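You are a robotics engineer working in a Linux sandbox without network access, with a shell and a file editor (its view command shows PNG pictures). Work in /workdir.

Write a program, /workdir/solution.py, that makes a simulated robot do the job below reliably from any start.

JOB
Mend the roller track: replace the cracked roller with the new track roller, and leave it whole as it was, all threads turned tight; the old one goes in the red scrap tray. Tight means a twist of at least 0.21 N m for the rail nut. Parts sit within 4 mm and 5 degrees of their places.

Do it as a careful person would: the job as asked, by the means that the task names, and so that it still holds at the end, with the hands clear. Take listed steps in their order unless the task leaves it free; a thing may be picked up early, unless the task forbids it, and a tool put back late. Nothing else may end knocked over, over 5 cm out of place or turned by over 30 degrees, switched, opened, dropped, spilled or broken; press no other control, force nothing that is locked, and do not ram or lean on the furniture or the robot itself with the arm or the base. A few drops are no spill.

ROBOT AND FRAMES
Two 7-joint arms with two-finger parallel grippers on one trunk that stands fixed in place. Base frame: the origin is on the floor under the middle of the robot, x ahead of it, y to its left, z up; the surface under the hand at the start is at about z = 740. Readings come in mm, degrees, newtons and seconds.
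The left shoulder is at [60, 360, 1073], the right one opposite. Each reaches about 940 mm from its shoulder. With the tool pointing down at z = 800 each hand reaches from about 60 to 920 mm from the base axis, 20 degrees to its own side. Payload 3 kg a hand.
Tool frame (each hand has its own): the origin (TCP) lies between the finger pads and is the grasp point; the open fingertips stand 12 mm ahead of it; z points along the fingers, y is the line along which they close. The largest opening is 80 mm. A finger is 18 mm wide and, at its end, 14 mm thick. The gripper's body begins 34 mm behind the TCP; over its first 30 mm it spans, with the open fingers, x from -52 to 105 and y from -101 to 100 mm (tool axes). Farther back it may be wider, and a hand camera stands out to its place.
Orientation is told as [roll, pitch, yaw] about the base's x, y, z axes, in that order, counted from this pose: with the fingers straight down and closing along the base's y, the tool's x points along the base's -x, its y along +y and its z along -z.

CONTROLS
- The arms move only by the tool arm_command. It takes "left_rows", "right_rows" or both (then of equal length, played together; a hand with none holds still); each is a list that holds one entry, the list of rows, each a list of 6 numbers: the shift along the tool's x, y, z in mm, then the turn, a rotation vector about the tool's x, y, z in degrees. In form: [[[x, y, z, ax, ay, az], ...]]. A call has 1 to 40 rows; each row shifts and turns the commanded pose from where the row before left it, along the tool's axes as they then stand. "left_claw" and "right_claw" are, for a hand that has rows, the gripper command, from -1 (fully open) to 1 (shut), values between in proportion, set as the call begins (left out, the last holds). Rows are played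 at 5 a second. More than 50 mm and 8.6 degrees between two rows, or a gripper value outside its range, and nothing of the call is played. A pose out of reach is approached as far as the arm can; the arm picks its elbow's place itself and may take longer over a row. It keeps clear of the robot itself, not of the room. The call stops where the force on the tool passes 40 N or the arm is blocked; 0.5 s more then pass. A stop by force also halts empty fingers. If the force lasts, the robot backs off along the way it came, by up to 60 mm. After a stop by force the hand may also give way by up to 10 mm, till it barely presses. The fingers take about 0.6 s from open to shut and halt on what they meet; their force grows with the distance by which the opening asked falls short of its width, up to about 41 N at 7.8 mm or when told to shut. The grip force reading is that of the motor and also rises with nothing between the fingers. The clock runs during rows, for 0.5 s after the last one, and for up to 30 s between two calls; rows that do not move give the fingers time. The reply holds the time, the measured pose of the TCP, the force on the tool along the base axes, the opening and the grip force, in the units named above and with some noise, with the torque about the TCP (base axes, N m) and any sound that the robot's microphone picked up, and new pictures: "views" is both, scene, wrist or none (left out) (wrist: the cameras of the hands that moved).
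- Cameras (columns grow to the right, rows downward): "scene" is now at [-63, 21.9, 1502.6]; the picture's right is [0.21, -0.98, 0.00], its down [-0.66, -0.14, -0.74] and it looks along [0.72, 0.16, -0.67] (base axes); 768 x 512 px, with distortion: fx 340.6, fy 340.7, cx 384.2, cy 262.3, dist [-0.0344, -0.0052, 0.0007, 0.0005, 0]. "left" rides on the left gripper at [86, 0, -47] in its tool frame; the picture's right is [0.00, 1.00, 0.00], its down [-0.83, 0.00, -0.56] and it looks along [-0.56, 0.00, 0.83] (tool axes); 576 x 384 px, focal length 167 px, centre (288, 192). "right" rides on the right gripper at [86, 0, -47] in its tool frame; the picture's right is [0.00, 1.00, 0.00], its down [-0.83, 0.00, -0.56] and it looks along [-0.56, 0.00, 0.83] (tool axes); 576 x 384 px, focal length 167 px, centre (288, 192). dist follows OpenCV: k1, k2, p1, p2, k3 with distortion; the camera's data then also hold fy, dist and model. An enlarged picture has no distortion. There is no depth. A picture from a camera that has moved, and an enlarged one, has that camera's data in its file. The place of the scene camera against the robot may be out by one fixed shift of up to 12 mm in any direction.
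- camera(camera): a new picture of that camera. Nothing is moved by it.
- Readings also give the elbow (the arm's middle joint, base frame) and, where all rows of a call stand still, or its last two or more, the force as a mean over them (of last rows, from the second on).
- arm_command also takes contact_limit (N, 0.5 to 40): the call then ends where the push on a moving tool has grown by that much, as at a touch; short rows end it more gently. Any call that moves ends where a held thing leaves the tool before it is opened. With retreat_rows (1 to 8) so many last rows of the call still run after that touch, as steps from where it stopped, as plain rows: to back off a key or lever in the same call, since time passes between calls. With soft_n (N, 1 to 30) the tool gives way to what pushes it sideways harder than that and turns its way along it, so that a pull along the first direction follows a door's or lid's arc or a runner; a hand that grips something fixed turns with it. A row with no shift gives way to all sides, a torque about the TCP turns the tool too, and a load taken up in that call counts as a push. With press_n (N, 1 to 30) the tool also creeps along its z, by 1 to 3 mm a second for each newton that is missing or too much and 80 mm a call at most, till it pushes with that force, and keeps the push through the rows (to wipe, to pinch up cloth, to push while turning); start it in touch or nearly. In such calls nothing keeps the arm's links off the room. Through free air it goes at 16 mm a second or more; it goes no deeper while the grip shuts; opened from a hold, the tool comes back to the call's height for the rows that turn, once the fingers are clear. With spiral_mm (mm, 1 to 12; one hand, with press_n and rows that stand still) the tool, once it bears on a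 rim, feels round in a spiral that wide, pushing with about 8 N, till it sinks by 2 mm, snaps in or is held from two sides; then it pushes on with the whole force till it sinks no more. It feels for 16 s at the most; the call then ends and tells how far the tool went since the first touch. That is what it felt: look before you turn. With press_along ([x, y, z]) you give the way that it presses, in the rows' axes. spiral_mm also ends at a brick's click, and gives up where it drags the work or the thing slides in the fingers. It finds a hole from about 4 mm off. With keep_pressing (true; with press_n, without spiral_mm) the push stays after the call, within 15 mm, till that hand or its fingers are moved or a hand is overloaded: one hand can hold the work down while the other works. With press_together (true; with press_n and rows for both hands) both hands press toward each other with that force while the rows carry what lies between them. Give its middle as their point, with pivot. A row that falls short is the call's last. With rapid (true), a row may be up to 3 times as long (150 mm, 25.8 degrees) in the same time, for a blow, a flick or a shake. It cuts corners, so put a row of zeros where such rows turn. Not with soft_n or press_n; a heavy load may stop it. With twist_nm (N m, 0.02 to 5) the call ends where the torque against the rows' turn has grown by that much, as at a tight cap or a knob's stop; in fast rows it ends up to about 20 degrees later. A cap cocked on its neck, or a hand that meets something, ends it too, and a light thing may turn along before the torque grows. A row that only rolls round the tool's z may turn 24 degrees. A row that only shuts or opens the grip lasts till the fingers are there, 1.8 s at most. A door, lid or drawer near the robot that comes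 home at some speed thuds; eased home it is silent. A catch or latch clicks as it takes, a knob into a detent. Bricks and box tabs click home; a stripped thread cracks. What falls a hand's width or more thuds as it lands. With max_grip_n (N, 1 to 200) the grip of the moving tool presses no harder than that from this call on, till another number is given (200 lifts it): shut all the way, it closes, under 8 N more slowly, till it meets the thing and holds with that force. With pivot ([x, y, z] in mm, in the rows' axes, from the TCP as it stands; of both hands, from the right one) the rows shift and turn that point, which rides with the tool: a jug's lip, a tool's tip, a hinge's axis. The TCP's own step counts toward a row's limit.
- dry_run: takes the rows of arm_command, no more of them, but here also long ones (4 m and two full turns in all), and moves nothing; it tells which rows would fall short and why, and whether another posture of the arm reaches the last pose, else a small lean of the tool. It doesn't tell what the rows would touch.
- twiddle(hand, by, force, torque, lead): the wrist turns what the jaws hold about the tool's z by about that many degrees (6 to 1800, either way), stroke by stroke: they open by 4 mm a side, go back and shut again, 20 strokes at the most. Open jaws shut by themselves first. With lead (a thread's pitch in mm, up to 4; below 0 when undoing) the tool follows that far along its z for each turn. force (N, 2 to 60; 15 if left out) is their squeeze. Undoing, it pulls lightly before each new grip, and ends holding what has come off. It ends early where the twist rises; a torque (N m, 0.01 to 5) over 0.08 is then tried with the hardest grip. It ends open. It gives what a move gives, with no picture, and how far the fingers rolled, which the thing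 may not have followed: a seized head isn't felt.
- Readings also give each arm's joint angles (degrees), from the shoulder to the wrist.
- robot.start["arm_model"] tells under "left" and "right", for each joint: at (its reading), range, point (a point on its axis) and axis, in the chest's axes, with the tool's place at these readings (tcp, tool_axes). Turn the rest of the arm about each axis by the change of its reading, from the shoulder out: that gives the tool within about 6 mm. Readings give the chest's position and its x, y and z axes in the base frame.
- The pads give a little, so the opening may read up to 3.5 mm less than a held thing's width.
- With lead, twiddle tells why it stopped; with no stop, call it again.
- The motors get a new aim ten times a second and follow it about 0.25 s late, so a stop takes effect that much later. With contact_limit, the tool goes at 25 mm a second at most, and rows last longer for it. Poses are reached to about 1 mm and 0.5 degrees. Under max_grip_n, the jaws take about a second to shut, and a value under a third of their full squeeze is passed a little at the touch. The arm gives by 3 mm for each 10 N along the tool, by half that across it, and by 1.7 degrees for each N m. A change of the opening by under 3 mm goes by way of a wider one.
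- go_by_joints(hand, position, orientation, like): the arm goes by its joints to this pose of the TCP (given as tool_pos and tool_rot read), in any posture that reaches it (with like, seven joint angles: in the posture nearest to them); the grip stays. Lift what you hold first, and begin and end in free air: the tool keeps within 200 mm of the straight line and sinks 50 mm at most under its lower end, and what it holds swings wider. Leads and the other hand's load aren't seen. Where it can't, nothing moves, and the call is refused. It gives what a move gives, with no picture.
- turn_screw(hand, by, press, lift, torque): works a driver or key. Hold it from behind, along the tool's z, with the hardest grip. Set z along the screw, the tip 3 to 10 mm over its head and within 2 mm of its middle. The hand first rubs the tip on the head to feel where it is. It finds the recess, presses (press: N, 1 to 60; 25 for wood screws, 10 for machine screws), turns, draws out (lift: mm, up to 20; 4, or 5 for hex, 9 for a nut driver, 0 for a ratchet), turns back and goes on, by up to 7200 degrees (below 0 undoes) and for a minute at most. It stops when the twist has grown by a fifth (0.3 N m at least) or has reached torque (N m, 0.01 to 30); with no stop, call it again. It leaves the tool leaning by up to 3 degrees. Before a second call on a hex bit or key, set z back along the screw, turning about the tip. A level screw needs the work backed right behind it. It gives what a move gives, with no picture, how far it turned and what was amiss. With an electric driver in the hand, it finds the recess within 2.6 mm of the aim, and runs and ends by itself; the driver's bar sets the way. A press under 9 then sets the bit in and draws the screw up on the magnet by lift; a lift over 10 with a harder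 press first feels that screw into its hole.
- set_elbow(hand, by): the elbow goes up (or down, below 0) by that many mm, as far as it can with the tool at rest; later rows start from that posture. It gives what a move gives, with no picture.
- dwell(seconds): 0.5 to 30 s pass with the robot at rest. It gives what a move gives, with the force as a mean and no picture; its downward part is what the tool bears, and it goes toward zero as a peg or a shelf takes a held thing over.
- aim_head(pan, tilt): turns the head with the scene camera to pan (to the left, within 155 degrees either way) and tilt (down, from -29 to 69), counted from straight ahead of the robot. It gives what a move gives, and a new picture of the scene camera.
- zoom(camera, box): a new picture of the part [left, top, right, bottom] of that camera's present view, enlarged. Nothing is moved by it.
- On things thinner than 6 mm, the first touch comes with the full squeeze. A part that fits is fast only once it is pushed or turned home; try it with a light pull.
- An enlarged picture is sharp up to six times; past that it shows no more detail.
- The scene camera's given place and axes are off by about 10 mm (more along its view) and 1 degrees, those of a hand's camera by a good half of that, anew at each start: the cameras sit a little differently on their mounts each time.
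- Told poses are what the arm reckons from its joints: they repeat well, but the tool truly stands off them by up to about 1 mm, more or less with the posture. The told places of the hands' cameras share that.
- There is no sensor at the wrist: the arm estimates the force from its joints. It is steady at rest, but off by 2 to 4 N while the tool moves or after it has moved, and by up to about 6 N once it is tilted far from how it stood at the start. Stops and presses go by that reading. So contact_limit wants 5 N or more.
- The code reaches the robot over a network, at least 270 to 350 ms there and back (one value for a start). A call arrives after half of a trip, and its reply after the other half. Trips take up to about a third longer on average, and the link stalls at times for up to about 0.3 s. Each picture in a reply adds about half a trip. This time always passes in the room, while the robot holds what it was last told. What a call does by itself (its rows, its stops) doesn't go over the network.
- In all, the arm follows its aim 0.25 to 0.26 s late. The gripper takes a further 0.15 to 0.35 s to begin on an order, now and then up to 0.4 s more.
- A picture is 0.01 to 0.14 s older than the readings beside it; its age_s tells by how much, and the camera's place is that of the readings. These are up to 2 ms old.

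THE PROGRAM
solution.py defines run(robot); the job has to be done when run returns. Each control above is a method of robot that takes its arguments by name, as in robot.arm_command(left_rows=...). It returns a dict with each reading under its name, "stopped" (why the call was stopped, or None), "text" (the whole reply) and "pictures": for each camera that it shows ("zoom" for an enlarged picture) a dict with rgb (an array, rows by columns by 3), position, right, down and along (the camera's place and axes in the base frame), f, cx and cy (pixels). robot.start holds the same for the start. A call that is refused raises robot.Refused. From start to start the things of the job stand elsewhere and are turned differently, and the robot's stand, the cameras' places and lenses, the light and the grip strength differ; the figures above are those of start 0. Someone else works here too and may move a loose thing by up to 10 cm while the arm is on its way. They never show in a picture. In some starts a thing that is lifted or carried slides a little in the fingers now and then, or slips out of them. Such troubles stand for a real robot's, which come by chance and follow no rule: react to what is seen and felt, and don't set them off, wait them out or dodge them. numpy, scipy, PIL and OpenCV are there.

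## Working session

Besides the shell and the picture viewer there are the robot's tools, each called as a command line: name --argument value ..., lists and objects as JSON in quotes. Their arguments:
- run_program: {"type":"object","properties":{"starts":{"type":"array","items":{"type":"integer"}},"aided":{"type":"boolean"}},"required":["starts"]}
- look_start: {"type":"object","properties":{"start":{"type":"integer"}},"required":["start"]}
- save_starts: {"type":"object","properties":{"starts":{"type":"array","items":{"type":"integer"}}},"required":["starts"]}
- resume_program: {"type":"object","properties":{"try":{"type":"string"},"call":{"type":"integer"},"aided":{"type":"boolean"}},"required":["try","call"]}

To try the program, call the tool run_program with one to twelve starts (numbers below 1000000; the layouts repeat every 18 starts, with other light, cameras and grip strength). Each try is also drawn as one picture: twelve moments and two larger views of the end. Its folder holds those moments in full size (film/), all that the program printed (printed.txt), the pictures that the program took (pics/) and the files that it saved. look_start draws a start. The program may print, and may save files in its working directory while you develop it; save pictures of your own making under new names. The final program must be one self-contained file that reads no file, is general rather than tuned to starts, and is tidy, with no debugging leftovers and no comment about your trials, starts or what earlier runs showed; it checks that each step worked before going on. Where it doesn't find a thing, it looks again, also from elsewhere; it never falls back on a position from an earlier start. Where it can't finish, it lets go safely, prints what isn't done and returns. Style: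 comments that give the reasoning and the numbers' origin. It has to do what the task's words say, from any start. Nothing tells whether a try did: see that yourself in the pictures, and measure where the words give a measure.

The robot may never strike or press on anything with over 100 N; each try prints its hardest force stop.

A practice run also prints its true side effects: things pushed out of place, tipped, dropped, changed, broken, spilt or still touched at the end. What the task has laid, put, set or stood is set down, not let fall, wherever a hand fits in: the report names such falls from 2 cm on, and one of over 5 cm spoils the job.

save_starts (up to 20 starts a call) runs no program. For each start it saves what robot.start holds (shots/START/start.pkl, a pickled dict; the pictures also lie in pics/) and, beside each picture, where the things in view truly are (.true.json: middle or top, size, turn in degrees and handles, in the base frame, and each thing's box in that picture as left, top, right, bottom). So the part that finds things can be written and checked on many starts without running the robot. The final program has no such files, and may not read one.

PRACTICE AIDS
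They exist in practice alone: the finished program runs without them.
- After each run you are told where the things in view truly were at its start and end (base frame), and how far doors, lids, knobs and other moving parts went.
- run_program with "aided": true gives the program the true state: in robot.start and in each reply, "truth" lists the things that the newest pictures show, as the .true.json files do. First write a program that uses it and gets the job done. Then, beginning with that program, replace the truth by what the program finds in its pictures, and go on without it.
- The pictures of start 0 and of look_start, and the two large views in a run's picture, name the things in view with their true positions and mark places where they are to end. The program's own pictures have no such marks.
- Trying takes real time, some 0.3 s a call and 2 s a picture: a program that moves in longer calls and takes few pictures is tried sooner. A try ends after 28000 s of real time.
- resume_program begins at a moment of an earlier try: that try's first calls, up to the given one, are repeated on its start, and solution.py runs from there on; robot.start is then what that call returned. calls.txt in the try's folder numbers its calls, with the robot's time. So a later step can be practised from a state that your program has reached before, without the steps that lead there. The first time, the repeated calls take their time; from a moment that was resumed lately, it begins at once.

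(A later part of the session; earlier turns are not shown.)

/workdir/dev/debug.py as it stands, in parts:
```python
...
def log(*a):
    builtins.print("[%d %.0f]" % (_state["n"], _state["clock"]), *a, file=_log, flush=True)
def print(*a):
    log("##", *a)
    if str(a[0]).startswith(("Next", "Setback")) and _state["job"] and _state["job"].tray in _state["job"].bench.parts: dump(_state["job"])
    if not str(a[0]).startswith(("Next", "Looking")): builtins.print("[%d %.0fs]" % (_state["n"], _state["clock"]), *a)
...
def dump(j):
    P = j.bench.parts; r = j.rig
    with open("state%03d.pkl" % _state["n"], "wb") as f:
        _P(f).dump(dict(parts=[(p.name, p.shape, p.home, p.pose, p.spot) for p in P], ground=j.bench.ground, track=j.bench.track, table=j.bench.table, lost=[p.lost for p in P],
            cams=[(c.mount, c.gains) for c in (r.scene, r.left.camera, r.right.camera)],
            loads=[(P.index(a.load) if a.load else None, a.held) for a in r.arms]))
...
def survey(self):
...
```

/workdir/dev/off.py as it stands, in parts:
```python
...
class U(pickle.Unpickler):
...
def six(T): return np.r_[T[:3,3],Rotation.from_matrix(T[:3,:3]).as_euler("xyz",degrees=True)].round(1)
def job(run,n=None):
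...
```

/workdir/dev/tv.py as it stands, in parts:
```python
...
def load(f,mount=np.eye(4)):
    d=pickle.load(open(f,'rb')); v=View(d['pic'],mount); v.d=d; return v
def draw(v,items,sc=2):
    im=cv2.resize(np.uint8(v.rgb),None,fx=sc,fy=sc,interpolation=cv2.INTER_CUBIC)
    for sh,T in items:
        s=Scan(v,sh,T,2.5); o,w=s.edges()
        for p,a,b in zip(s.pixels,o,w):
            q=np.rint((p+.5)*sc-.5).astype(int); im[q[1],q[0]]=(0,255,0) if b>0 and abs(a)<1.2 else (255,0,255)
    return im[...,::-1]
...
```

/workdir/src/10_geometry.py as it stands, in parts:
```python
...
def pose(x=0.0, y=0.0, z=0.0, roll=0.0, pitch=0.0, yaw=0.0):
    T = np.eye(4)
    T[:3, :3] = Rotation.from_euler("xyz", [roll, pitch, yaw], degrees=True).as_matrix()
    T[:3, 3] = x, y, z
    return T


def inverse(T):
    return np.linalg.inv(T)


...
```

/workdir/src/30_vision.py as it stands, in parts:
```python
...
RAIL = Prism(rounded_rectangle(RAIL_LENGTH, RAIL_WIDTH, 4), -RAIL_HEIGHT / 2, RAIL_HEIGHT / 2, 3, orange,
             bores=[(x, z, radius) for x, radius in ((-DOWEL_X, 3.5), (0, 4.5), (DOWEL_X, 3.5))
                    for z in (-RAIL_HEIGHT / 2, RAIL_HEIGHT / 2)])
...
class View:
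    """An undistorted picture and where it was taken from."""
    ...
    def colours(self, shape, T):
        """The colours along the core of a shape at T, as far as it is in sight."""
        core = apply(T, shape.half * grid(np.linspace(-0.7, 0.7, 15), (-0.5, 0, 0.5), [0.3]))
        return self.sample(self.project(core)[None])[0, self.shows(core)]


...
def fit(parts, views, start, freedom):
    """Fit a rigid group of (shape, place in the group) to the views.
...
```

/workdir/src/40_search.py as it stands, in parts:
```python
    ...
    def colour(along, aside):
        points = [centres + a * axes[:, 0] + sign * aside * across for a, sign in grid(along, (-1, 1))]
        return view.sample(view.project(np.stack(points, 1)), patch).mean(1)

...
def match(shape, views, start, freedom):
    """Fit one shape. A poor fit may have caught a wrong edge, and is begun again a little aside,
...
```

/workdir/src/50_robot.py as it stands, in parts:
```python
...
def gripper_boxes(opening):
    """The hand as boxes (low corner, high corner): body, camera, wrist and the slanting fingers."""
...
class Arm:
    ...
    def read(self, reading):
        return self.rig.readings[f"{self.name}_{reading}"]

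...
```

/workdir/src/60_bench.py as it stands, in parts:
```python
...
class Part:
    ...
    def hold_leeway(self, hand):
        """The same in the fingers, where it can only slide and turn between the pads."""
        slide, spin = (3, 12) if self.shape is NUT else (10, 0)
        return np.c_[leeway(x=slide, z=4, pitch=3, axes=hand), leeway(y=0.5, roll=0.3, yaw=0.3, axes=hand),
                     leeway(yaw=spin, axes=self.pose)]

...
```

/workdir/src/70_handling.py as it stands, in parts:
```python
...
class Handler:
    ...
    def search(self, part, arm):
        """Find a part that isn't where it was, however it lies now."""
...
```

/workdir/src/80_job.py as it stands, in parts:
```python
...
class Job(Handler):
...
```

```bash
cd /workdir && cat dev/debug.py dev/build.sh dev/ed.py dev/x1.py; cat dev/inject.py; ls runs | tail -20; cat runs/039_start65/printed.txt; ls runs/039_start65 runs/039_start65/pics | head -20
```

```text
# ---- development only: logs and pictures ----
import pickle, time, builtins
_log = open("log.txt", "w"); _state = dict(n=0, clock=0, truth=None, pic=0, job=None)
np.set_printoptions(precision=1, suppress=True, linewidth=200)
def log(*a):
    builtins.print("[%d %.0f]" % (_state["n"], _state["clock"]), *a, file=_log, flush=True)
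def print(*a):
    log("##", *a)
    if str(a[0]).startswith(("Next", "Setback")) and _state["job"] and _state["job"].tray in _state["job"].bench.parts: dump(_state["job"])
    if not str(a[0]).startswith(("Next", "Looking")): builtins.print("[%d %.0fs]" % (_state["n"], _state["clock"]), *a)
def six(T): return np.r_[T[:3, 3], Rotation.from_matrix(T[:3, :3]).as_euler("xyz", degrees=True)]
_call = Rig.call
def call(self, control, **k):
    r = _call(self, control, **k)
    _state["n"] += 1; _state["clock"] = self.readings["clock"]
    if control == "zoom":
        _state["truth"] = r.get("truth"); _state["raw"] = r["pictures"]["zoom"]
        return r
    h = "right" if "right_rows" in k or k.get("hand") == "right" else "left"
    o = self.readings
    ex = [l[:160] for l in r["text"].split("\n") if not l.startswith(("clock", "left_", "right_", "chest", "head", "truth"))]
    log(h[0], control[:7], {a: (len(b[0]) if a.endswith("rows") else round(b, 2) if isinstance(b, float) else b) for a, b in k.items()},
        *[o[h + x] for x in ("_tool_pos", "_tool_rot", "_contact_force", "_width", "_finger_force")], "tz", o[h + "_wrist_torque"][2], "j", [round(q) for q in o[h + "_joint angles"][4:]], *ex)
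    return r
Rig.call = call
_look = Camera.look
def look(self, *a, **k):
    v = _look(self, *a, **k)
    v.tag = "v%03d_%s" % (_state["n"], self.name)
    pic = dict(_state["raw"]); cv2.imwrite(v.tag + ".png", pic.pop("rgb")[..., ::-1])
    pickle.dump(dict(pic=pic, mount=self.mount, gains=self.gains, grippers=v.screens, truth=_state["truth"]), open(v.tag + ".pkl", "wb"))
    return v
Camera.look = look
_NAMES = {NUT: "rail nut", RAIL: "guide rail", ROLLER: "track roller", CRACKED_ROLLER: "cracked roller", TRAY: "red scrap tray"}
_match = match
def match(shape, views, start, freedom):
    T, s = _match(shape, views, start, freedom)
    c = [t for t in _state["truth"] or [] if t["name"] == _NAMES[shape] and "centre" in t]
    tr = ""
    if c:
        t = min(c, key=lambda t: np.linalg.norm(T[:3, 3] - t["centre"])); tr = "TRUE %s yaw %s tilt %s" % (t["centre"], t["yaw"], t["tilt"])
    if s > 0.4 or len(views) < 3 and (views[0].f > 400 or "scene" not in views[0].tag and views[0].f > 180):
        log("   match", _NAMES[shape], [v.tag for v in views], "%.2f" % s, six(T), "from", six(start), tr)
    return T, s
_check = Handler.check_hold
def check_hold(self, arm, *a, **k):
    r = _check(self, arm, *a, **k); log("   held", arm.load.name, six(arm.held)[[0, 2, 4]]); return r
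Handler.check_hold = check_hold
_SHAPES = [NUT, RAIL, ROLLER, CRACKED_ROLLER, TRAY]
class _P(pickle.Pickler):
    def persistent_id(self, o):
        return next((str(i) for i, s in enumerate(_SHAPES) if s is o), None)
class _U(pickle.Unpickler):
    def persistent_load(self, i): return _SHAPES[int(i)]
def dump(j):
    P = j.bench.parts; r = j.rig
    with open("state%03d.pkl" % _state["n"], "wb") as f:
        _P(f).dump(dict(parts=[(p.name, p.shape, p.home, p.pose, p.spot) for p in P], ground=j.bench.ground, track=j.bench.track, table=j.bench.table, lost=[p.lost for p in P],
            cams=[(c.mount, c.gains) for c in (r.scene, r.left.camera, r.right.camera)],
            loads=[(P.index(a.load) if a.load else None, a.held) for a in r.arms]))
def restore(robot, run, n):
    d = _U(open("/workdir/runs/%s/state%03d.pkl" % (run, n), "rb")).load()
    class R:
        def __getattr__(s, k): return getattr(robot, k)
    w = R(); w.start = dict(robot.dwell(seconds=0.5))
    w.start["pictures"] = {c: robot.camera(camera=c)["pictures"][c] for c in ("scene", "left", "right")}
    j = Job(w); r = j.rig; _state["n"] = n + 4; _state["job"] = j
    for name, shape, home, T, spot in d["parts"]:
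        p = Part(name, shape); p.home, p.pose, p.spot = home, T, spot; j.bench.parts.append(p)
    P = j.bench.parts; j.bench.ground, j.bench.track = d["ground"], d["track"]
    j.rails, j.nuts, j.cracked, j.new, j.tray = P[:2], P[2:4], P[4], P[-2], P[-1]
    for c, (m, g) in zip((r.scene, r.left.camera, r.right.camera), d["cams"]): c.mount, c.gains = m, g
    for a, (i, held) in zip(r.arms, d["loads"]): a.load, a.held = None if i is None else P[i], held; a.span = a.width()
    for p, lost in zip(P, d.get("lost", [])): p.lost = lost
    j.bench.table = d["table"] if "table" in d else np.uint8(ndimage.binary_fill_holes(j.bench.ground <= TABLE_Z))
    return j
def resume(robot, run, n, first, last=99, prepare=lambda j: None):
    j = restore(robot, run, n); prepare(j); steps = list(j.steps())[first:last + 1]; j.steps = lambda: steps; j.work(); print("done")
_survey = Job.survey
def survey(self):
    _state["job"] = self
    try:
        _survey(self)
    finally:
        for c in (self.rig.scene, self.rig.left.camera, self.rig.right.camera): log("mount", c.name, difference(np.eye(4), c.mount), c.gains * 100)
        b = self.bench; r = b.relief(None, 0)
        for p in b.parts:
            log("part", p.name, six(p.pose), None if p.spot is None else six(p.spot))
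        im = cv2.applyColorMap(np.uint8(np.clip((r - TABLE_Z) * 2, 0, 255)), cv2.COLORMAP_JET)
        for p in b.parts:
            if p.spot is not None: im[b.cells(apply(p.spot, p.points))] = 255
        cv2.imwrite("map.png", im[::-1, ::-1])
Job.survey = survey
#!/bin/sh
# usage: dev/build.sh [extra dev files...]   (none = the final program)
cd /workdir && cat src/[0-9]*.py "$@" > solution.py && python3 -m py_compile solution.py && wc -l solution.py
import glob
def sub(f,*pairs):
    p=glob.glob(f'/workdir/src/{f}*')[0] if not f.startswith('dev') else '/workdir/'+f; s=open(p).read()
    for a,b in zip(pairs[::2],pairs[1::2]):
        assert s.count(a)==1,(f,s.count(a),a); s=s.replace(a,b)
    open(p,'w').write(s)
def between(f,a,b,new):
    p=glob.glob(f'/workdir/src/{f}*')[0] if not f.startswith('dev') else '/workdir/'+f; s=open(p).read()
    assert s.count(a)==1,(f,s.count(a),a); i=s.index(a); j=s.index(b,i+1) if b else len(s)
    open(p,'w').write(s[:i]+new+s[j:])
def run(robot):
    o = robot.start
    builtins.print({k: o[k] for k in o if k.startswith("left")}, o.get("text", "")[-400:])
    o = robot.camera(camera="left"); cv2.imwrite("left.png", o["pictures"]["left"]["rgb"][..., ::-1])
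    builtins.print([(t["name"], t["centre"], t["yaw"], t["tilt"]) for t in o["truth"] if "rail" in t["name"]])


# ---- development only: let go of loads in mid-air, to practise the recovery ----
_inj = dict(on=False, rng=None, n=0, P=0.16, MAX=4)
_present = Handler.present
def present(self, arm, goal):
    _inj["on"] = True
    try: return _present(self, arm, goal)
    finally: _inj["on"] = False
Handler.present = present
_play = Arm.play
def play(self, rows, opening=None, **k):
    if _inj["rng"] is None: _inj["rng"] = np.random.default_rng(int(abs(self.rig.scene.whole.rgb).sum()) % 100000)
    g = _inj["rng"]
    if _inj["on"] and self.load and len(rows) > 5 and _inj["n"] < _inj["MAX"] and g.random() < _inj["P"]:
        i = int(g.integers(4, len(rows))); _inj["n"] += 1
        log("## drop", self.load.name)
        _play(self, rows[:i], opening, **k)
        _play(self, rows[i:i + 3], self.span + 6)
        _play(self, [[0, 0, -25, 0, 0, 0]]); _play(self, [STILL] * 3, 0)
        return None
    return _play(self, rows, opening, **k)
Arm.play = play
033_start53
034_start54
035_start54
036_start53
037_start50
038_start55
039_start60
039_start61
039_start62
039_start63
039_start64
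039_start65
039_start66
039_start67
039_start68
039_start69
039_start70
039_start71
040_start71
041_start63
Next: find the parts.
Next: take off the left nut.
Next: take off the right nut.
Next: take off the left rail.
Setback: the left rail has left the fingers.
Looking for the left rail.
Next: take off the right rail.
Next: take off the cracked roller.
Next: lay the cracked roller in the tray.
Next: fit the new roller.
Next: fit the left rail.
Next: fit the right rail.
Next: screw the left nut tight.
The left nut holds against 0.31 N m.
Next: screw the right nut tight.
Setback: the right nut has left the fingers.
Looking for the right nut.
Setback: the right nut can't be gripped squarely.
Setback: the right nut can't be gripped squarely.
Setback: the right nut can't be gripped squarely.
Setback: the right nut has left the fingers.
Looking for the right nut.
The right nut holds against 0.34 N m.
The track is mended.
runs/039_start65:
calls.txt
film
film.png
pics
printed.txt
solution.py

runs/039_start65/pics:
000_left.json
000_left.png
000_right.json
000_right.png
000_scene.json
000_scene.png
004_zoom.json
004_zoom.png
005_zoom.json
005_zoom.png
008_zoom.json
```

```bash
cd /workdir && cat dev/off.py dev/tv.py dev/best.sh dev/lg.sh dev/j6.sh dev/mont.py; sed -n 300,330p runs/039_start65/calls.txt | cut -c1-250
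```

```text
"""offline job from a saved state: exec(open('dev/off.py').read()); j=job(run,n)"""
exec(open('/workdir/dev/tv.py').read())
_S=[NUT,RAIL,ROLLER,CRACKED_ROLLER,TRAY]
class U(pickle.Unpickler):
    def persistent_load(s,i): return _S[int(i)]
def six(T): return np.r_[T[:3,3],Rotation.from_matrix(T[:3,:3]).as_euler("xyz",degrees=True)].round(1)
def job(run,n=None):
    f=sorted(glob.glob(f'/workdir/runs/{run}/state*.pkl'))[0] if n is None else f'/workdir/runs/{run}/state{n:03d}.pkl'
    d=U(open(f,'rb')).load()
    class R: start=pickle.load(open('/workdir/shots/0/start.pkl','rb'))
    j=Job(R)
    for name,shape,home,T,spot in d['parts']:
        p=Part(name,shape); p.home,p.pose,p.spot=home,T,spot; j.bench.parts.append(p)
    P=j.bench.parts; j.bench.ground,j.bench.track=d['ground'],d['track']
    j.bench.table=d["table"] if "table" in d else np.uint8(ndimage.binary_fill_holes(j.bench.ground<=TABLE_Z))
    j.rails,j.nuts,j.cracked,j.new,j.tray=P[:2],P[2:4],P[4],P[-2],P[-1]
    return j
def plan(j):
    b=j.bench; im=cv2.applyColorMap(np.uint8(np.clip((b.relief(None,0)-TABLE_Z)*2,0,255)),cv2.COLORMAP_JET)
    for p in b.parts:
        if p.spot is not None: im[b.cells(apply(p.spot,p.points))]=255 if 'left' in p.name else (0,255,255)
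    return im[::-1,::-1][30:,60:-40]
import glob,pickle,sys,time
for f in sorted(glob.glob('/workdir/src/[1-9]*.py')): exec(open(f).read())
np.set_printoptions(precision=2,suppress=True,linewidth=170)
def load(f,mount=np.eye(4)):
    d=pickle.load(open(f,'rb')); v=View(d['pic'],mount); v.d=d; return v
def draw(v,items,sc=2):
    im=cv2.resize(np.uint8(v.rgb),None,fx=sc,fy=sc,interpolation=cv2.INTER_CUBIC)
    for sh,T in items:
        s=Scan(v,sh,T,2.5); o,w=s.edges()
        for p,a,b in zip(s.pixels,o,w):
            q=np.rint((p+.5)*sc-.5).astype(int); im[q[1],q[0]]=(0,255,0) if b>0 and abs(a)<1.2 else (255,0,255)
    return im[...,::-1]
def lv(run,n):
    f=glob.glob(f'/workdir/runs/{run}/v{n:03d}_*.pkl')[0]; d=pickle.load(open(f,'rb')); d['pic']['rgb']=cv2.imread(f[:-3]+'png')[...,::-1]
    v=View(d['pic'],d['mount'],d['gains'],d['grippers']); v.d=d; return v
def wire(im,v,T,lo,hi,sc,col=(0,255,255)):
    c=grid(*zip(lo,hi)); p=np.rint((v.project(apply(T,c))+.5)*sc-.5).astype(int)
    for i in range(8):
        for j in range(i):
            if (c[i]!=c[j]).sum()==1: cv2.line(im,tuple(map(int,p[i])),tuple(map(int,p[j])),col,1)
#!/bin/sh
# like lg.sh, but only the best match of each call and no dwell lines
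W=400 /workdir/dev/lg.sh $1 $2 $3 "$4" | grep -v dwell | python3 -c "
import sys,re
out=[];last=None
for l in sys.stdin:
    l=re.sub(r' ?stops so far: \d+ the hardest at \d+ N','',l.rstrip()); m=re.search(r'match (.*?) \[(v.*?)\] (\S+)',l)
    if m:
        l=l.replace(m[2],m[2][:4]+('x%d'%m[2].count('v') if m[2].count('v')>1 else m[2][4:6]))
        if last==m[2]:
            if float(m[3])>s: out[-1]=l;s=float(m[3])
            continue
        s=float(m[3])
    last=m and m[2]; out.append(l)
for l in out: print(l[:${W:-170}])"
#!/bin/sh
# dev/lg.sh run from to [grep pattern]
awk -v a=$2 -v b=$3 '{n=substr($1,2)+0} n>=a&&n<=b' /workdir/runs/$1/log.txt | grep -E "${4:-.}" | sed -E "s/, / /g; s/ +/ /g; s/'//g; s/(left|right)_//g; s/arm_com //; s/-0\. /0 /g; s/\. / /g; s/\.0([] ])/\1/g; s/ from \[[^]]*\]//; s/contact_limit/cl/; s/(left|right) joints allow[^]]*]//g; s/stopped in row ([0-9]+) \((left|right) hand\):/STOP\1/" | cut -c1-${W:-200}
#!/bin/sh
# smallest j6 / largest |j5| per run
for d in runs/$1; do python3 - $d <<'P'
import re,sys
J=[(l.split()[0],l.split()[2],*map(int,m.groups())) for l in open(sys.argv[1]+'/log.txt') if (m:=re.search(r' j \[(-?\d+), (-?\d+),',l))]
print(sys.argv[1][5:],min(J,key=lambda j:j[3]),max(J,key=lambda j:abs(j[2])))
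P
done
import sys
from PIL import Image
# usage: mont.py out cols scale files...
out,cols,sc=sys.argv[1],int(sys.argv[2]),float(sys.argv[3])
ims=[Image.open(f).convert('RGB') for f in sys.argv[4:]]
ims=[i.resize((int(i.width*sc),int(i.height*sc)),Image.LANCZOS) for i in ims]
w=max(i.width for i in ims);h=max(i.height for i in ims)
W=Image.new('RGB',(w*cols,h*((len(ims)+cols-1)//cols)))
for n,i in enumerate(ims): W.paste(i,((n%cols)*w,(n//cols)*h))
W.save(out)
300 843.8 s arm_command
301 846.0 s arm_command
302 847.1 s arm_command
303 848.1 s arm_command
304 849.2 s arm_command
305 850.2 s arm_command
306 851.3 s arm_command
307 852.3 s arm_command
308 854.5 s arm_command
309 855.6 s arm_command
310 856.6 s arm_command
311 857.7 s arm_command
312 858.7 s arm_command
313 859.8 s arm_command
314 860.8 s arm_command
315 861.8 s arm_command
316 862.9 s arm_command
317 863.9 s arm_command
318 865.0 s arm_command
319 866.7 s arm_command
320 871.4 s arm_command
321 875.6 s arm_command
322 882.3 s arm_command
323 886.3 s arm_command
324 891.9 s arm_command
325 895.9 s arm_command
326 900.5 s arm_command
327 903.8 s arm_command
328 904.8 s arm_command
329 905.9 s arm_command
330 906.9 s arm_command
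```

```bash
cd /workdir && cp -r src bak/src_039 && python3 - <<'P'
import glob,json
fs=sorted(glob.glob('runs/039_start65/pics/*_zoom.json'),key=lambda f:int(f.split('/')[-1].split('_')[0]))
for f in fs[-72:-30]:
    d=json.load(open(f)); print(f.split('/')[-1],[round(x) for x in d['position']],[round(x,2) for x in d['along']],round(d['f']))
P
grep -n zoom runs/039_start65/calls.txt | tail -72 | head -30 | tr '\n' ';'
```

```text
439_zoom.json [522, -57, 931] [-0.28, -0.49, -0.83] 271
442_zoom.json [507, -39, 1017] [0.51, 0.24, -0.82] 167
445_zoom.json [590, 152, 1017] [0.17, -0.54, -0.83] 167
447_zoom.json [764, 25, 1017] [-0.56, -0.02, -0.83] 167
450_zoom.json [764, 27, 1017] [-0.56, -0.02, -0.83] 821
452_zoom.json [589, 155, 1017] [0.17, -0.54, -0.83] 835
455_zoom.json [506, -37, 1017] [0.51, 0.24, -0.83] 800
457_zoom.json [629, 41, 912] [-0.0, 0.19, -0.98] 444
464_zoom.json [629, 42, 914] [-0.0, 0.19, -0.98] 287
467_zoom.json [651, 30, 873] [0.0, 0.18, -0.98] 286
473_zoom.json [656, 29, 911] [0.05, 0.18, -0.98] 410
479_zoom.json [655, 28, 928] [0.06, 0.18, -0.98] 286
482_zoom.json [642, 30, 873] [-0.0, 0.18, -0.98] 286
489_zoom.json [641, 31, 910] [0.0, 0.18, -0.98] 495
495_zoom.json [641, 31, 915] [0.0, 0.19, -0.98] 288
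498_zoom.json [651, 30, 874] [-0.0, 0.19, -0.98] 288
504_zoom.json [650, 32, 910] [0.0, 0.18, -0.98] 492
510_zoom.json [650, 30, 916] [0.01, 0.19, -0.98] 287
514_zoom.json [642, 31, 873] [-0.0, 0.18, -0.98] 287
520_zoom.json [642, 32, 910] [-0.0, 0.19, -0.98] 489
526_zoom.json [643, 30, 915] [-0.0, 0.19, -0.98] 287
529_zoom.json [650, 30, 873] [0.01, 0.2, -0.98] 287
535_zoom.json [651, 31, 910] [0.0, 0.19, -0.98] 496
542_zoom.json [651, 30, 915] [-0.0, 0.19, -0.98] 287
545_zoom.json [642, 31, 873] [0.0, 0.18, -0.98] 287
551_zoom.json [641, 30, 910] [0.0, 0.19, -0.98] 495
557_zoom.json [642, 29, 916] [0.0, 0.19, -0.98] 286
560_zoom.json [642, 30, 872] [-0.0, 0.19, -0.98] 286
566_zoom.json [643, 31, 910] [-0.0, 0.19, -0.98] 490
573_zoom.json [642, 30, 914] [0.0, 0.19, -0.98] 287
576_zoom.json [651, 30, 872] [0.0, 0.19, -0.98] 287
582_zoom.json [651, 31, 911] [0.0, 0.19, -0.98] 495
588_zoom.json [652, 31, 915] [-0.0, 0.19, -0.98] 288
591_zoom.json [641, 29, 873] [0.01, 0.2, -0.98] 289
597_zoom.json [642, 31, 910] [-0.0, 0.19, -0.98] 492
603_zoom.json [642, 29, 914] [-0.0, 0.19, -0.98] 286
607_zoom.json [642, 29, 872] [-0.0, 0.19, -0.98] 286
613_zoom.json [642, 31, 911] [-0.0, 0.19, -0.98] 492
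619_zoom.json [642, 30, 915] [-0.0, 0.19, -0.98] 288
622_zoom.json [651, 30, 872] [0.0, 0.19, -0.98] 287
628_zoom.json [656, 30, 911] [0.05, 0.18, -0.98] 407
634_zoom.json [650, 32, 927] [0.0, 0.18, -0.98] 287
386:386 996.2 s zoom;389:389 1005.8 s zoom;392:392 1016.8 s zoom;394:394 1021.8 s zoom;396:396 1037.2 s zoom;398:398 1042.2 s zoom;401:401 1053.3 s zoom;403:403 1089.9 s zoom;409:409 1105.5 s zoom;412:412 1111.9 s zoom;418:418 1124.7 s zoom;424:424 1141.1 s zoom;427:427 1147.2 s zoom;433:433 1159.9 s zoom;439:439 1175.4 s zoom;442:442 1181.6 s zoom;448:448 1194.1 s zoom;454:454 1209.5 s zoom;457:457 1215.7 s zoom;463:463 1228.8 s zoom;469:469 1244.2 s zoom;472:472 1250.4 s zoom;478:478 1263.1 s zoom;484:484 1278.7 s zoom;487:487 1284.8 s zoom;493:493 1297.2 s zoom;499:499 1312.7 s zoom;502:502 1318.5 s zoom;508:508 1331.3 s zoom;514:514 1346.9 s zoom;
```

```bash
cd /workdir && ls bak && P=runs/039_start65/pics && python3 dev/mont.py /tmp/m.png 3 0.8 $P/452_zoom.png $P/457_zoom.png $P/464_zoom.png $P/467_zoom.png $P/473_zoom.png $P/479_zoom.png $P/442_zoom.png $P/445_zoom.png $P/447_zoom.png
```

```text
src_022
src_031
src_039
```

View /tmp/m.png

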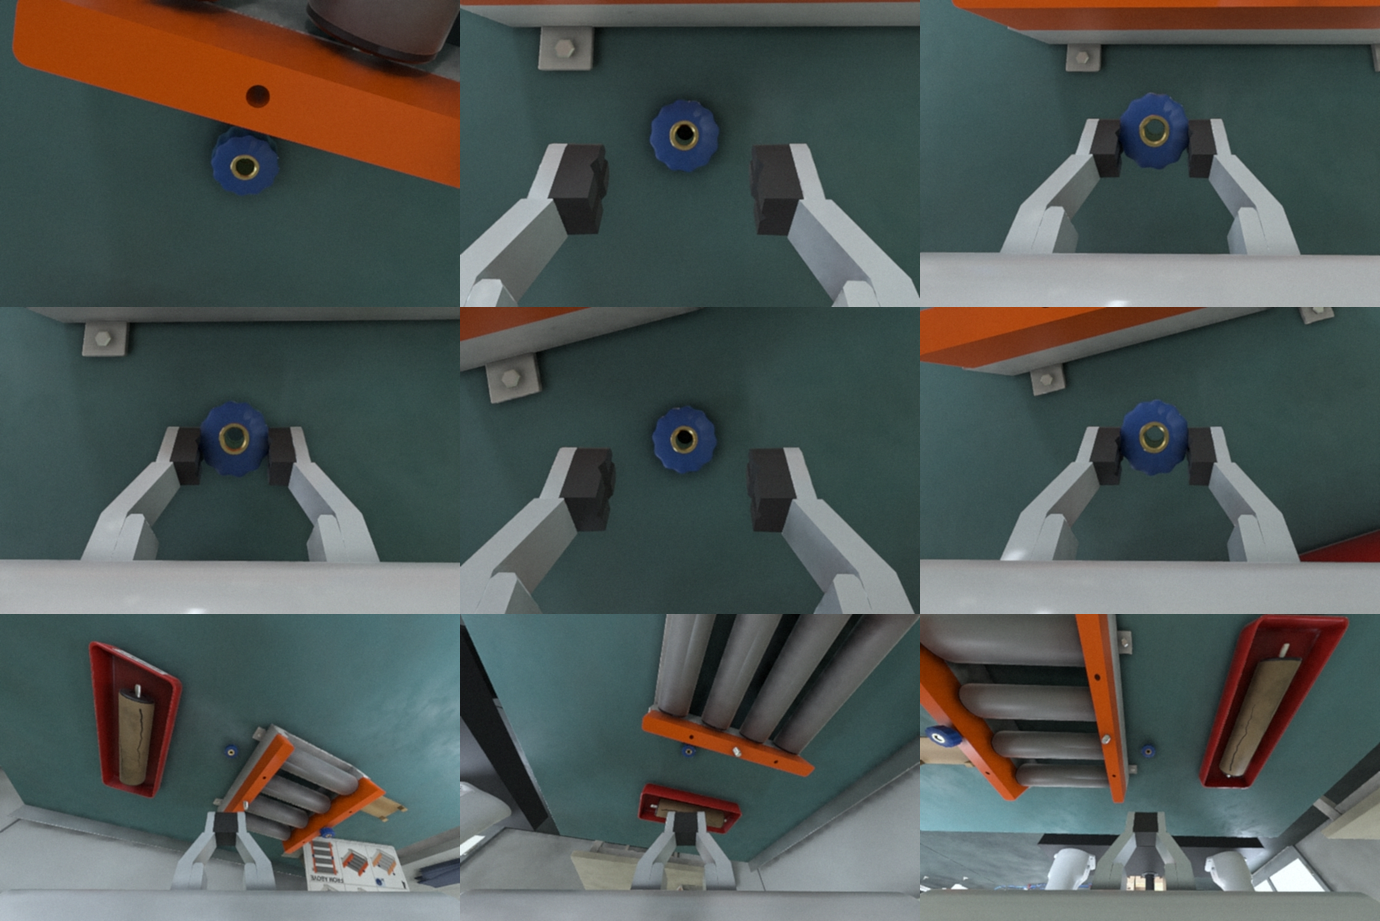

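```bash
cd /workdir && cat > dev/x1.py <<'E'
def run(robot):
    j = Job(robot); j.survey(); dump(j)
E
dev/build.sh dev/debug.py dev/x1.py
```

```text
1773 solution.py
```

run_program --starts '[63,65]' --aided true

```text
start 63: the program ran to its end; ended at 66 s after 28 calls; force stops 0; side effects: none; picture: runs/042_start63/film.png
truly, at the start (base frame, mm): track roller middle [627.0, 250.0, 785.0], turned -90.0 degrees; track roller middle [660.0, 606.0, 771.0], turned -63.0 degrees; track roller middle [777.0, 250.0, 785.0], turned -90.0 degrees; track roller middle [852.0, 250.0, 785.0], turned -90.0 degrees; guide rail middle [740.0, 365.0, 810.0], turned -90.0 degrees; guide rail middle [740.0, 135.0, 810.0], turned -90.0 degrees; rail nut middle [740.0, 365.0, 839.0], turned -90.0 degrees; rail nut middle [740.0, 135.0, 839.0], turned -90.0 degrees; cracked roller middle [702.0, 250.0, 785.0], turned -90.0 degrees; red scrap tray top [740.0, -120.0, 745.0], turned -90.0 degrees
truly, at the end (base frame, mm): track roller middle [627.0, 250.0, 785.0], turned -90.0 degrees; track roller middle [660.0, 606.0, 771.0], turned -63.0 degrees; track roller middle [777.0, 250.0, 785.0], turned -90.0 degrees; track roller middle [852.0, 250.0, 785.0], turned -90.0 degrees; guide rail middle [740.0, 365.0, 810.0], turned -90.0 degrees; guide rail middle [740.0, 135.0, 810.0], turned -90.0 degrees; rail nut middle [740.0, 365.0, 839.0], turned -90.0 degrees; rail nut middle [740.0, 135.0, 839.0], turned -90.0 degrees; cracked roller middle [702.0, 250.0, 785.0], turned -90.0 degrees; red scrap tray top [740.0, -120.0, 745.0], turned -90.0 degrees

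start 65: the program ran to its end; ended at 70 s after 28 calls; force stops 0; side effects: none; picture: runs/042_start65/film.png
truly, at the start (base frame, mm): track roller middle [578.0, 200.0, 785.0], turned -90.0 degrees; track roller middle [409.0, 410.0, 765.0], turned 66.0 degrees; track roller middle [728.0, 200.0, 785.0], turned -90.0 degrees; track roller middle [803.0, 200.0, 785.0], turned -90.0 degrees; guide rail middle [690.0, 315.0, 810.0], turned -90.0 degrees; guide rail middle [690.0, 85.0, 810.0], turned -90.0 degrees; rail nut middle [690.0, 315.0, 839.0], turned -90.0 degrees; rail nut middle [690.0, 85.0, 839.0], turned -90.0 degrees; cracked roller middle [653.0, 200.0, 785.0], turned -90.0 degrees; red scrap tray top [690.0, -170.0, 745.0], turned -90.0 degrees; red scrap tray middle [690.0, -170.0, 760.0], turned -90.0 degrees
truly, at the end (base frame, mm): track roller middle [578.0, 200.0, 785.0], turned -90.0 degrees; track roller middle [409.0, 410.0, 765.0], turned 66.0 degrees; track roller middle [728.0, 200.0, 785.0], turned -90.0 degrees; track roller middle [803.0, 200.0, 785.0], turned -90.0 degrees; guide rail middle [690.0, 315.0, 810.0], turned -90.0 degrees; guide rail middle [690.0, 85.0, 810.0], turned -90.0 degrees; rail nut middle [690.0, 315.0, 839.0], turned -90.0 degrees; rail nut middle [690.0, 85.0, 839.0], turned -90.0 degrees; cracked roller middle [653.0, 200.0, 785.0], turned -90.0 degrees; red scrap tray top [690.0, -170.0, 745.0], turned -90.0 degrees; roller rest middle [610.0, 520.0, 749.0], turned -90.0 degrees
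```

```bash
cd /workdir && cat > /tmp/t1.py <<'E'
exec(open('dev/off.py').read())
import json
j=job('042_start63')
d=U(open(sorted(glob.glob('runs/042_start63/state*.pkl'))[0],'rb')).load()
mount,gains=d['cams'][1]
seat=j.rig.left.camera.seat
def view(n):
    p=json.load(open(f'runs/039_start63/pics/{n}_zoom.json')); p['rgb']=cv2.imread(f'runs/039_start63/pics/{n}_zoom.png')[...,::-1]
    v=View(p,mount,gains); hand=v.told@inverse(seat); v.screens=[(hand,gripper_boxes(21))]
    return v,hand
rail=j.rails[1]
for n in (264,285,288):
    v,hand=view(n); print(n,six(hand))
    for x in (0,-40,40,-80,80,-120,120):
        t=time.time()
        T,s=match(RAIL,[v],hand@pose(x,0,-11),rail.hold_leeway(hand) if True else 0)
        print('  ',x,'%.2f'%s,six(inverse(hand)@T),'%.1fs'%(time.time()-t))
E
python3 /tmp/t1.py; ls runs/039_start63/pics | grep png | sed -n '50,80p' | tr '\n' ' '
```

```text
264 [487.9 433.8 899.5  -0.1  -0.   30.4]
   0 0.97 [  0.1  -0.4 -10.4   0.   -0.    0.1] 0.0s
   -40 0.98 [  0.1  -0.4 -10.4   0.    0.    0.1] 0.1s
   40 0.98 [  0.1  -0.4 -10.4   0.    0.    0.1] 0.2s
   -80 0.59 [-75.7  -0.4 -10.4   0.1  -0.5   0. ] 0.2s
   80 0.26 [72.8 -0.2 -9.5  0.  -0.3  0.1] 0.3s
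   -120 0.77 [-149.6   -0.5  -11.2    0.1   -0.6    0. ] 0.3s
   120 0.25 [72.7 -0.3 -9.5  0.  -0.3  0.1] 0.2s
285 [671.7  20.1 898.5   0.3   0.3   0.1]
   0 0.19 [ 14.1  -0.3 -10.5   0.    0.6   0.4] 0.3s
   -40 0.39 [-62.   -0.7  -9.6   0.1   0.7   0.3] 0.3s
   40 0.15 [ 88.2   0.2 -11.2   0.1   0.5   0.3] 0.1s
   -80 0.39 [-62.2  -0.7  -9.7   0.1   0.6   0.3] 0.3s
   80 0.09 [ 88.3   0.2 -11.6   0.1   0.7   0.3] 0.0s
   -120 0.39 [-62.2  -0.7  -9.6   0.1   0.7   0.3] 0.2s
   120 0.09 [ 88.3   0.2 -11.5   0.    0.7   0.3] 0.0s
288 [741.9 135.4 898.8  -0.   -0.    0. ]
   0 0.21 [ 13.9  -0.3 -10.6   0.    0.6   0.3] 0.2s
   -40 0.39 [-61.9  -0.6  -9.8   0.1   0.6   0.3] 0.2s
   40 0.22 [ 88.4   0.1 -11.3   0.1   0.6   0.3] 0.1s
   -80 0.39 [-62.1  -0.6  -9.7   0.1   0.6   0.3] 0.3s
   80 0.16 [ 88.4   0.1 -11.7   0.1   0.8   0.3] 0.0s
   -120 0.27 [-134.2   -0.7  -10.     0.1   -0.     0.1] 0.3s
   120 0.22 [ 88.4   0.1 -11.1   0.1   0.4   0.3] 0.0s
224_zoom.png 229_zoom.png 235_zoom.png 241_zoom.png 242_zoom.png 245_zoom.png 246_zoom.png 251_zoom.png 252_zoom.png 256_zoom.png 258_zoom.png 264_zoom.png 268_zoom.png 272_zoom.png 276_zoom.png 278_zoom.png 285_zoom.png 288_zoom.png 299_zoom.png 302_zoom.png 305_zoom.png 316_zoom.png 320_zoom.png 323_zoom.png 334_zoom.png 338_zoom.png 341_zoom.png 351_zoom.png 354_zoom.png 357_zoom.png 368_zoom.png 
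```

```bash
cd /workdir && python3 - <<'P'
import glob,re,collections
import numpy as np
S=collections.defaultdict(list)
for f in glob.glob('runs/0[23]*/log.txt'):
    L=open(f).read().split('\n')
    for i,l in enumerate(L):
        if '   held' in l:
            name=re.search(r'held (.*?) \[',l)[1].replace('left ','').replace('right ','')
            m=re.search(r'match .*?\] (\d\.\d\d)',L[i-1])
            S[name].append((float(m[1]) if m else -1,f.split('/')[1],l.split()[0],l[l.index('held'):]))
for k,v in S.items():
    v.sort(); a=np.array([x[0] for x in v]); print(k,len(v),np.percentile(a,[1,5,10,25,50,90]).round(2)); print(*v[:8],sep='\n')
P
```

```text
nut 380 [0.53 0.61 0.66 0.72 0.78 0.85]
(-1, '024_start33', '[235', 'held left nut [-0.1 -7.8  0. ]')
(0.47, '022_start26', '[232', 'held left nut [-4.  -6.3  3.2]')
(0.52, '022_start26', '[87', 'held right nut [ -0.9 -10.7   1.1]')
(0.53, '022_start21', '[58', 'held left nut [-0.9 -8.4 -1. ]')
(0.53, '022_start25', '[227', 'held left nut [-1.7 -7.   2. ]')
(0.56, '022_start30', '[235', 'held left nut [-1.9 -6.3  1.1]')
(0.56, '022_start34', '[306', 'held right nut [-0.4 -5.4 -0.8]')
(0.58, '022_start24', '[232', 'held left nut [-1.8 -6.1  1.8]')
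rail 478 [-1.    0.48  0.68  0.84  0.93  0.99]
(-1, '023_start35', '[231', 'held right rail [107.   -6.7  -0. ]')
(-1, '023_start35', '[234', 'held right rail [107.   -6.7  -0. ]')
(-1, '024_start35', '[149', 'held left rail [ 94.2 -10.4  -0.1]')
(-1, '024_start35', '[152', 'held left rail [ 94.2 -10.4  -0.1]')
(-1, '025_start35', '[254', 'held right rail [106.3  -8.3   0.1]')
(-1, '025_start35', '[257', 'held right rail [106.3  -8.3   0.1]')
(-1, '029_start35', '[364', 'held right rail [35.8 -3.2  0. ]')
(-1, '029_start35', '[367', 'held right rail [35.8 -3.6  0. ]')
cracked roller 171 [0.61 0.66 0.7  0.76 0.87 0.95]
(0.52, '031_start49', '[206', 'held cracked roller [-0.6 -0.9 -0.3]')
(0.61, '022_start26', '[148', 'held cracked roller [0.1 1.8 0.5]')
(0.61, '031_start51', '[197', 'held cracked roller [ 0.2 -1.5 -0.2]')
(0.61, '033_start53', '[209', 'held cracked roller [ 0.1 -9.2 -0.2]')
(0.62, '024_start31', '[141', 'held cracked roller [-0.5 -2.7  0.2]')
(0.63, '031_start52', '[175', 'held cracked roller [ -0.6 -18.6  -0. ]')
(0.65, '031_start49', '[210', 'held cracked roller [-0.  -1.  -0.3]')
(0.66, '025_start43', '[144', 'held cracked roller [-0.8  0.8  0. ]')
new roller 121 [0.78 0.82 0.83 0.87 0.92 0.97]
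(0.69, '022_start25', '[172', 'held new roller [-0.8 -1.1 -0.6]')
(0.77, '022_start25', '[168', 'held new roller [-0.1 -0.9 -0.6]')
(0.8, '022_start30', '[172', 'held new roller [ 0.7 -3.   0.1]')
(0.8, '025_start43', '[185', 'held new roller [-1.  -1.2 -0.5]')
(0.81, '025_start45', '[188', 'held new roller [-0.5 -1.  -0.3]')
(0.82, '025_start41', '[213', 'held new roller [26.9 -4.   0.5]')
(0.82, '025_start42', '[203', 'held new roller [ 1.9 -1.3 -0.5]')
(0.82, '025_start43', '[181', 'held new roller [-0.1 -0.9 -0.9]')
```

```bash
cd /workdir && sed -i '/^for n in/,$d' /tmp/t1.py && cat /tmp/t1.py - > /tmp/t2.py <<'E'
ims=[]
for n,x in ((285,88),(285,-62)):
    v,hand=view(n)
    rail.pose=hand
    T,s=fit([(RAIL,np.eye(4))],[v],hand@pose(x,0,-11),rail.hold_leeway(hand))
    c=v.colours(RAIL,T); print(s,len(c),RAIL.colour(c).mean(),six(inverse(hand)@T))
    ims.append(draw(v,[(RAIL,T)],2)[:,300:850])
cv2.imwrite('/tmp/m.png',np.hstack(ims))
E
python3 /tmp/t2.py
```

```text
0.9849152507530506 36 0.22841491 [ 88.2   0.2 -11.6   0.1   0.7   0.3]
0.3867686599631126 33 0.54161876 [-62.1  -0.7  -9.8   0.1   0.6   0.3]
```

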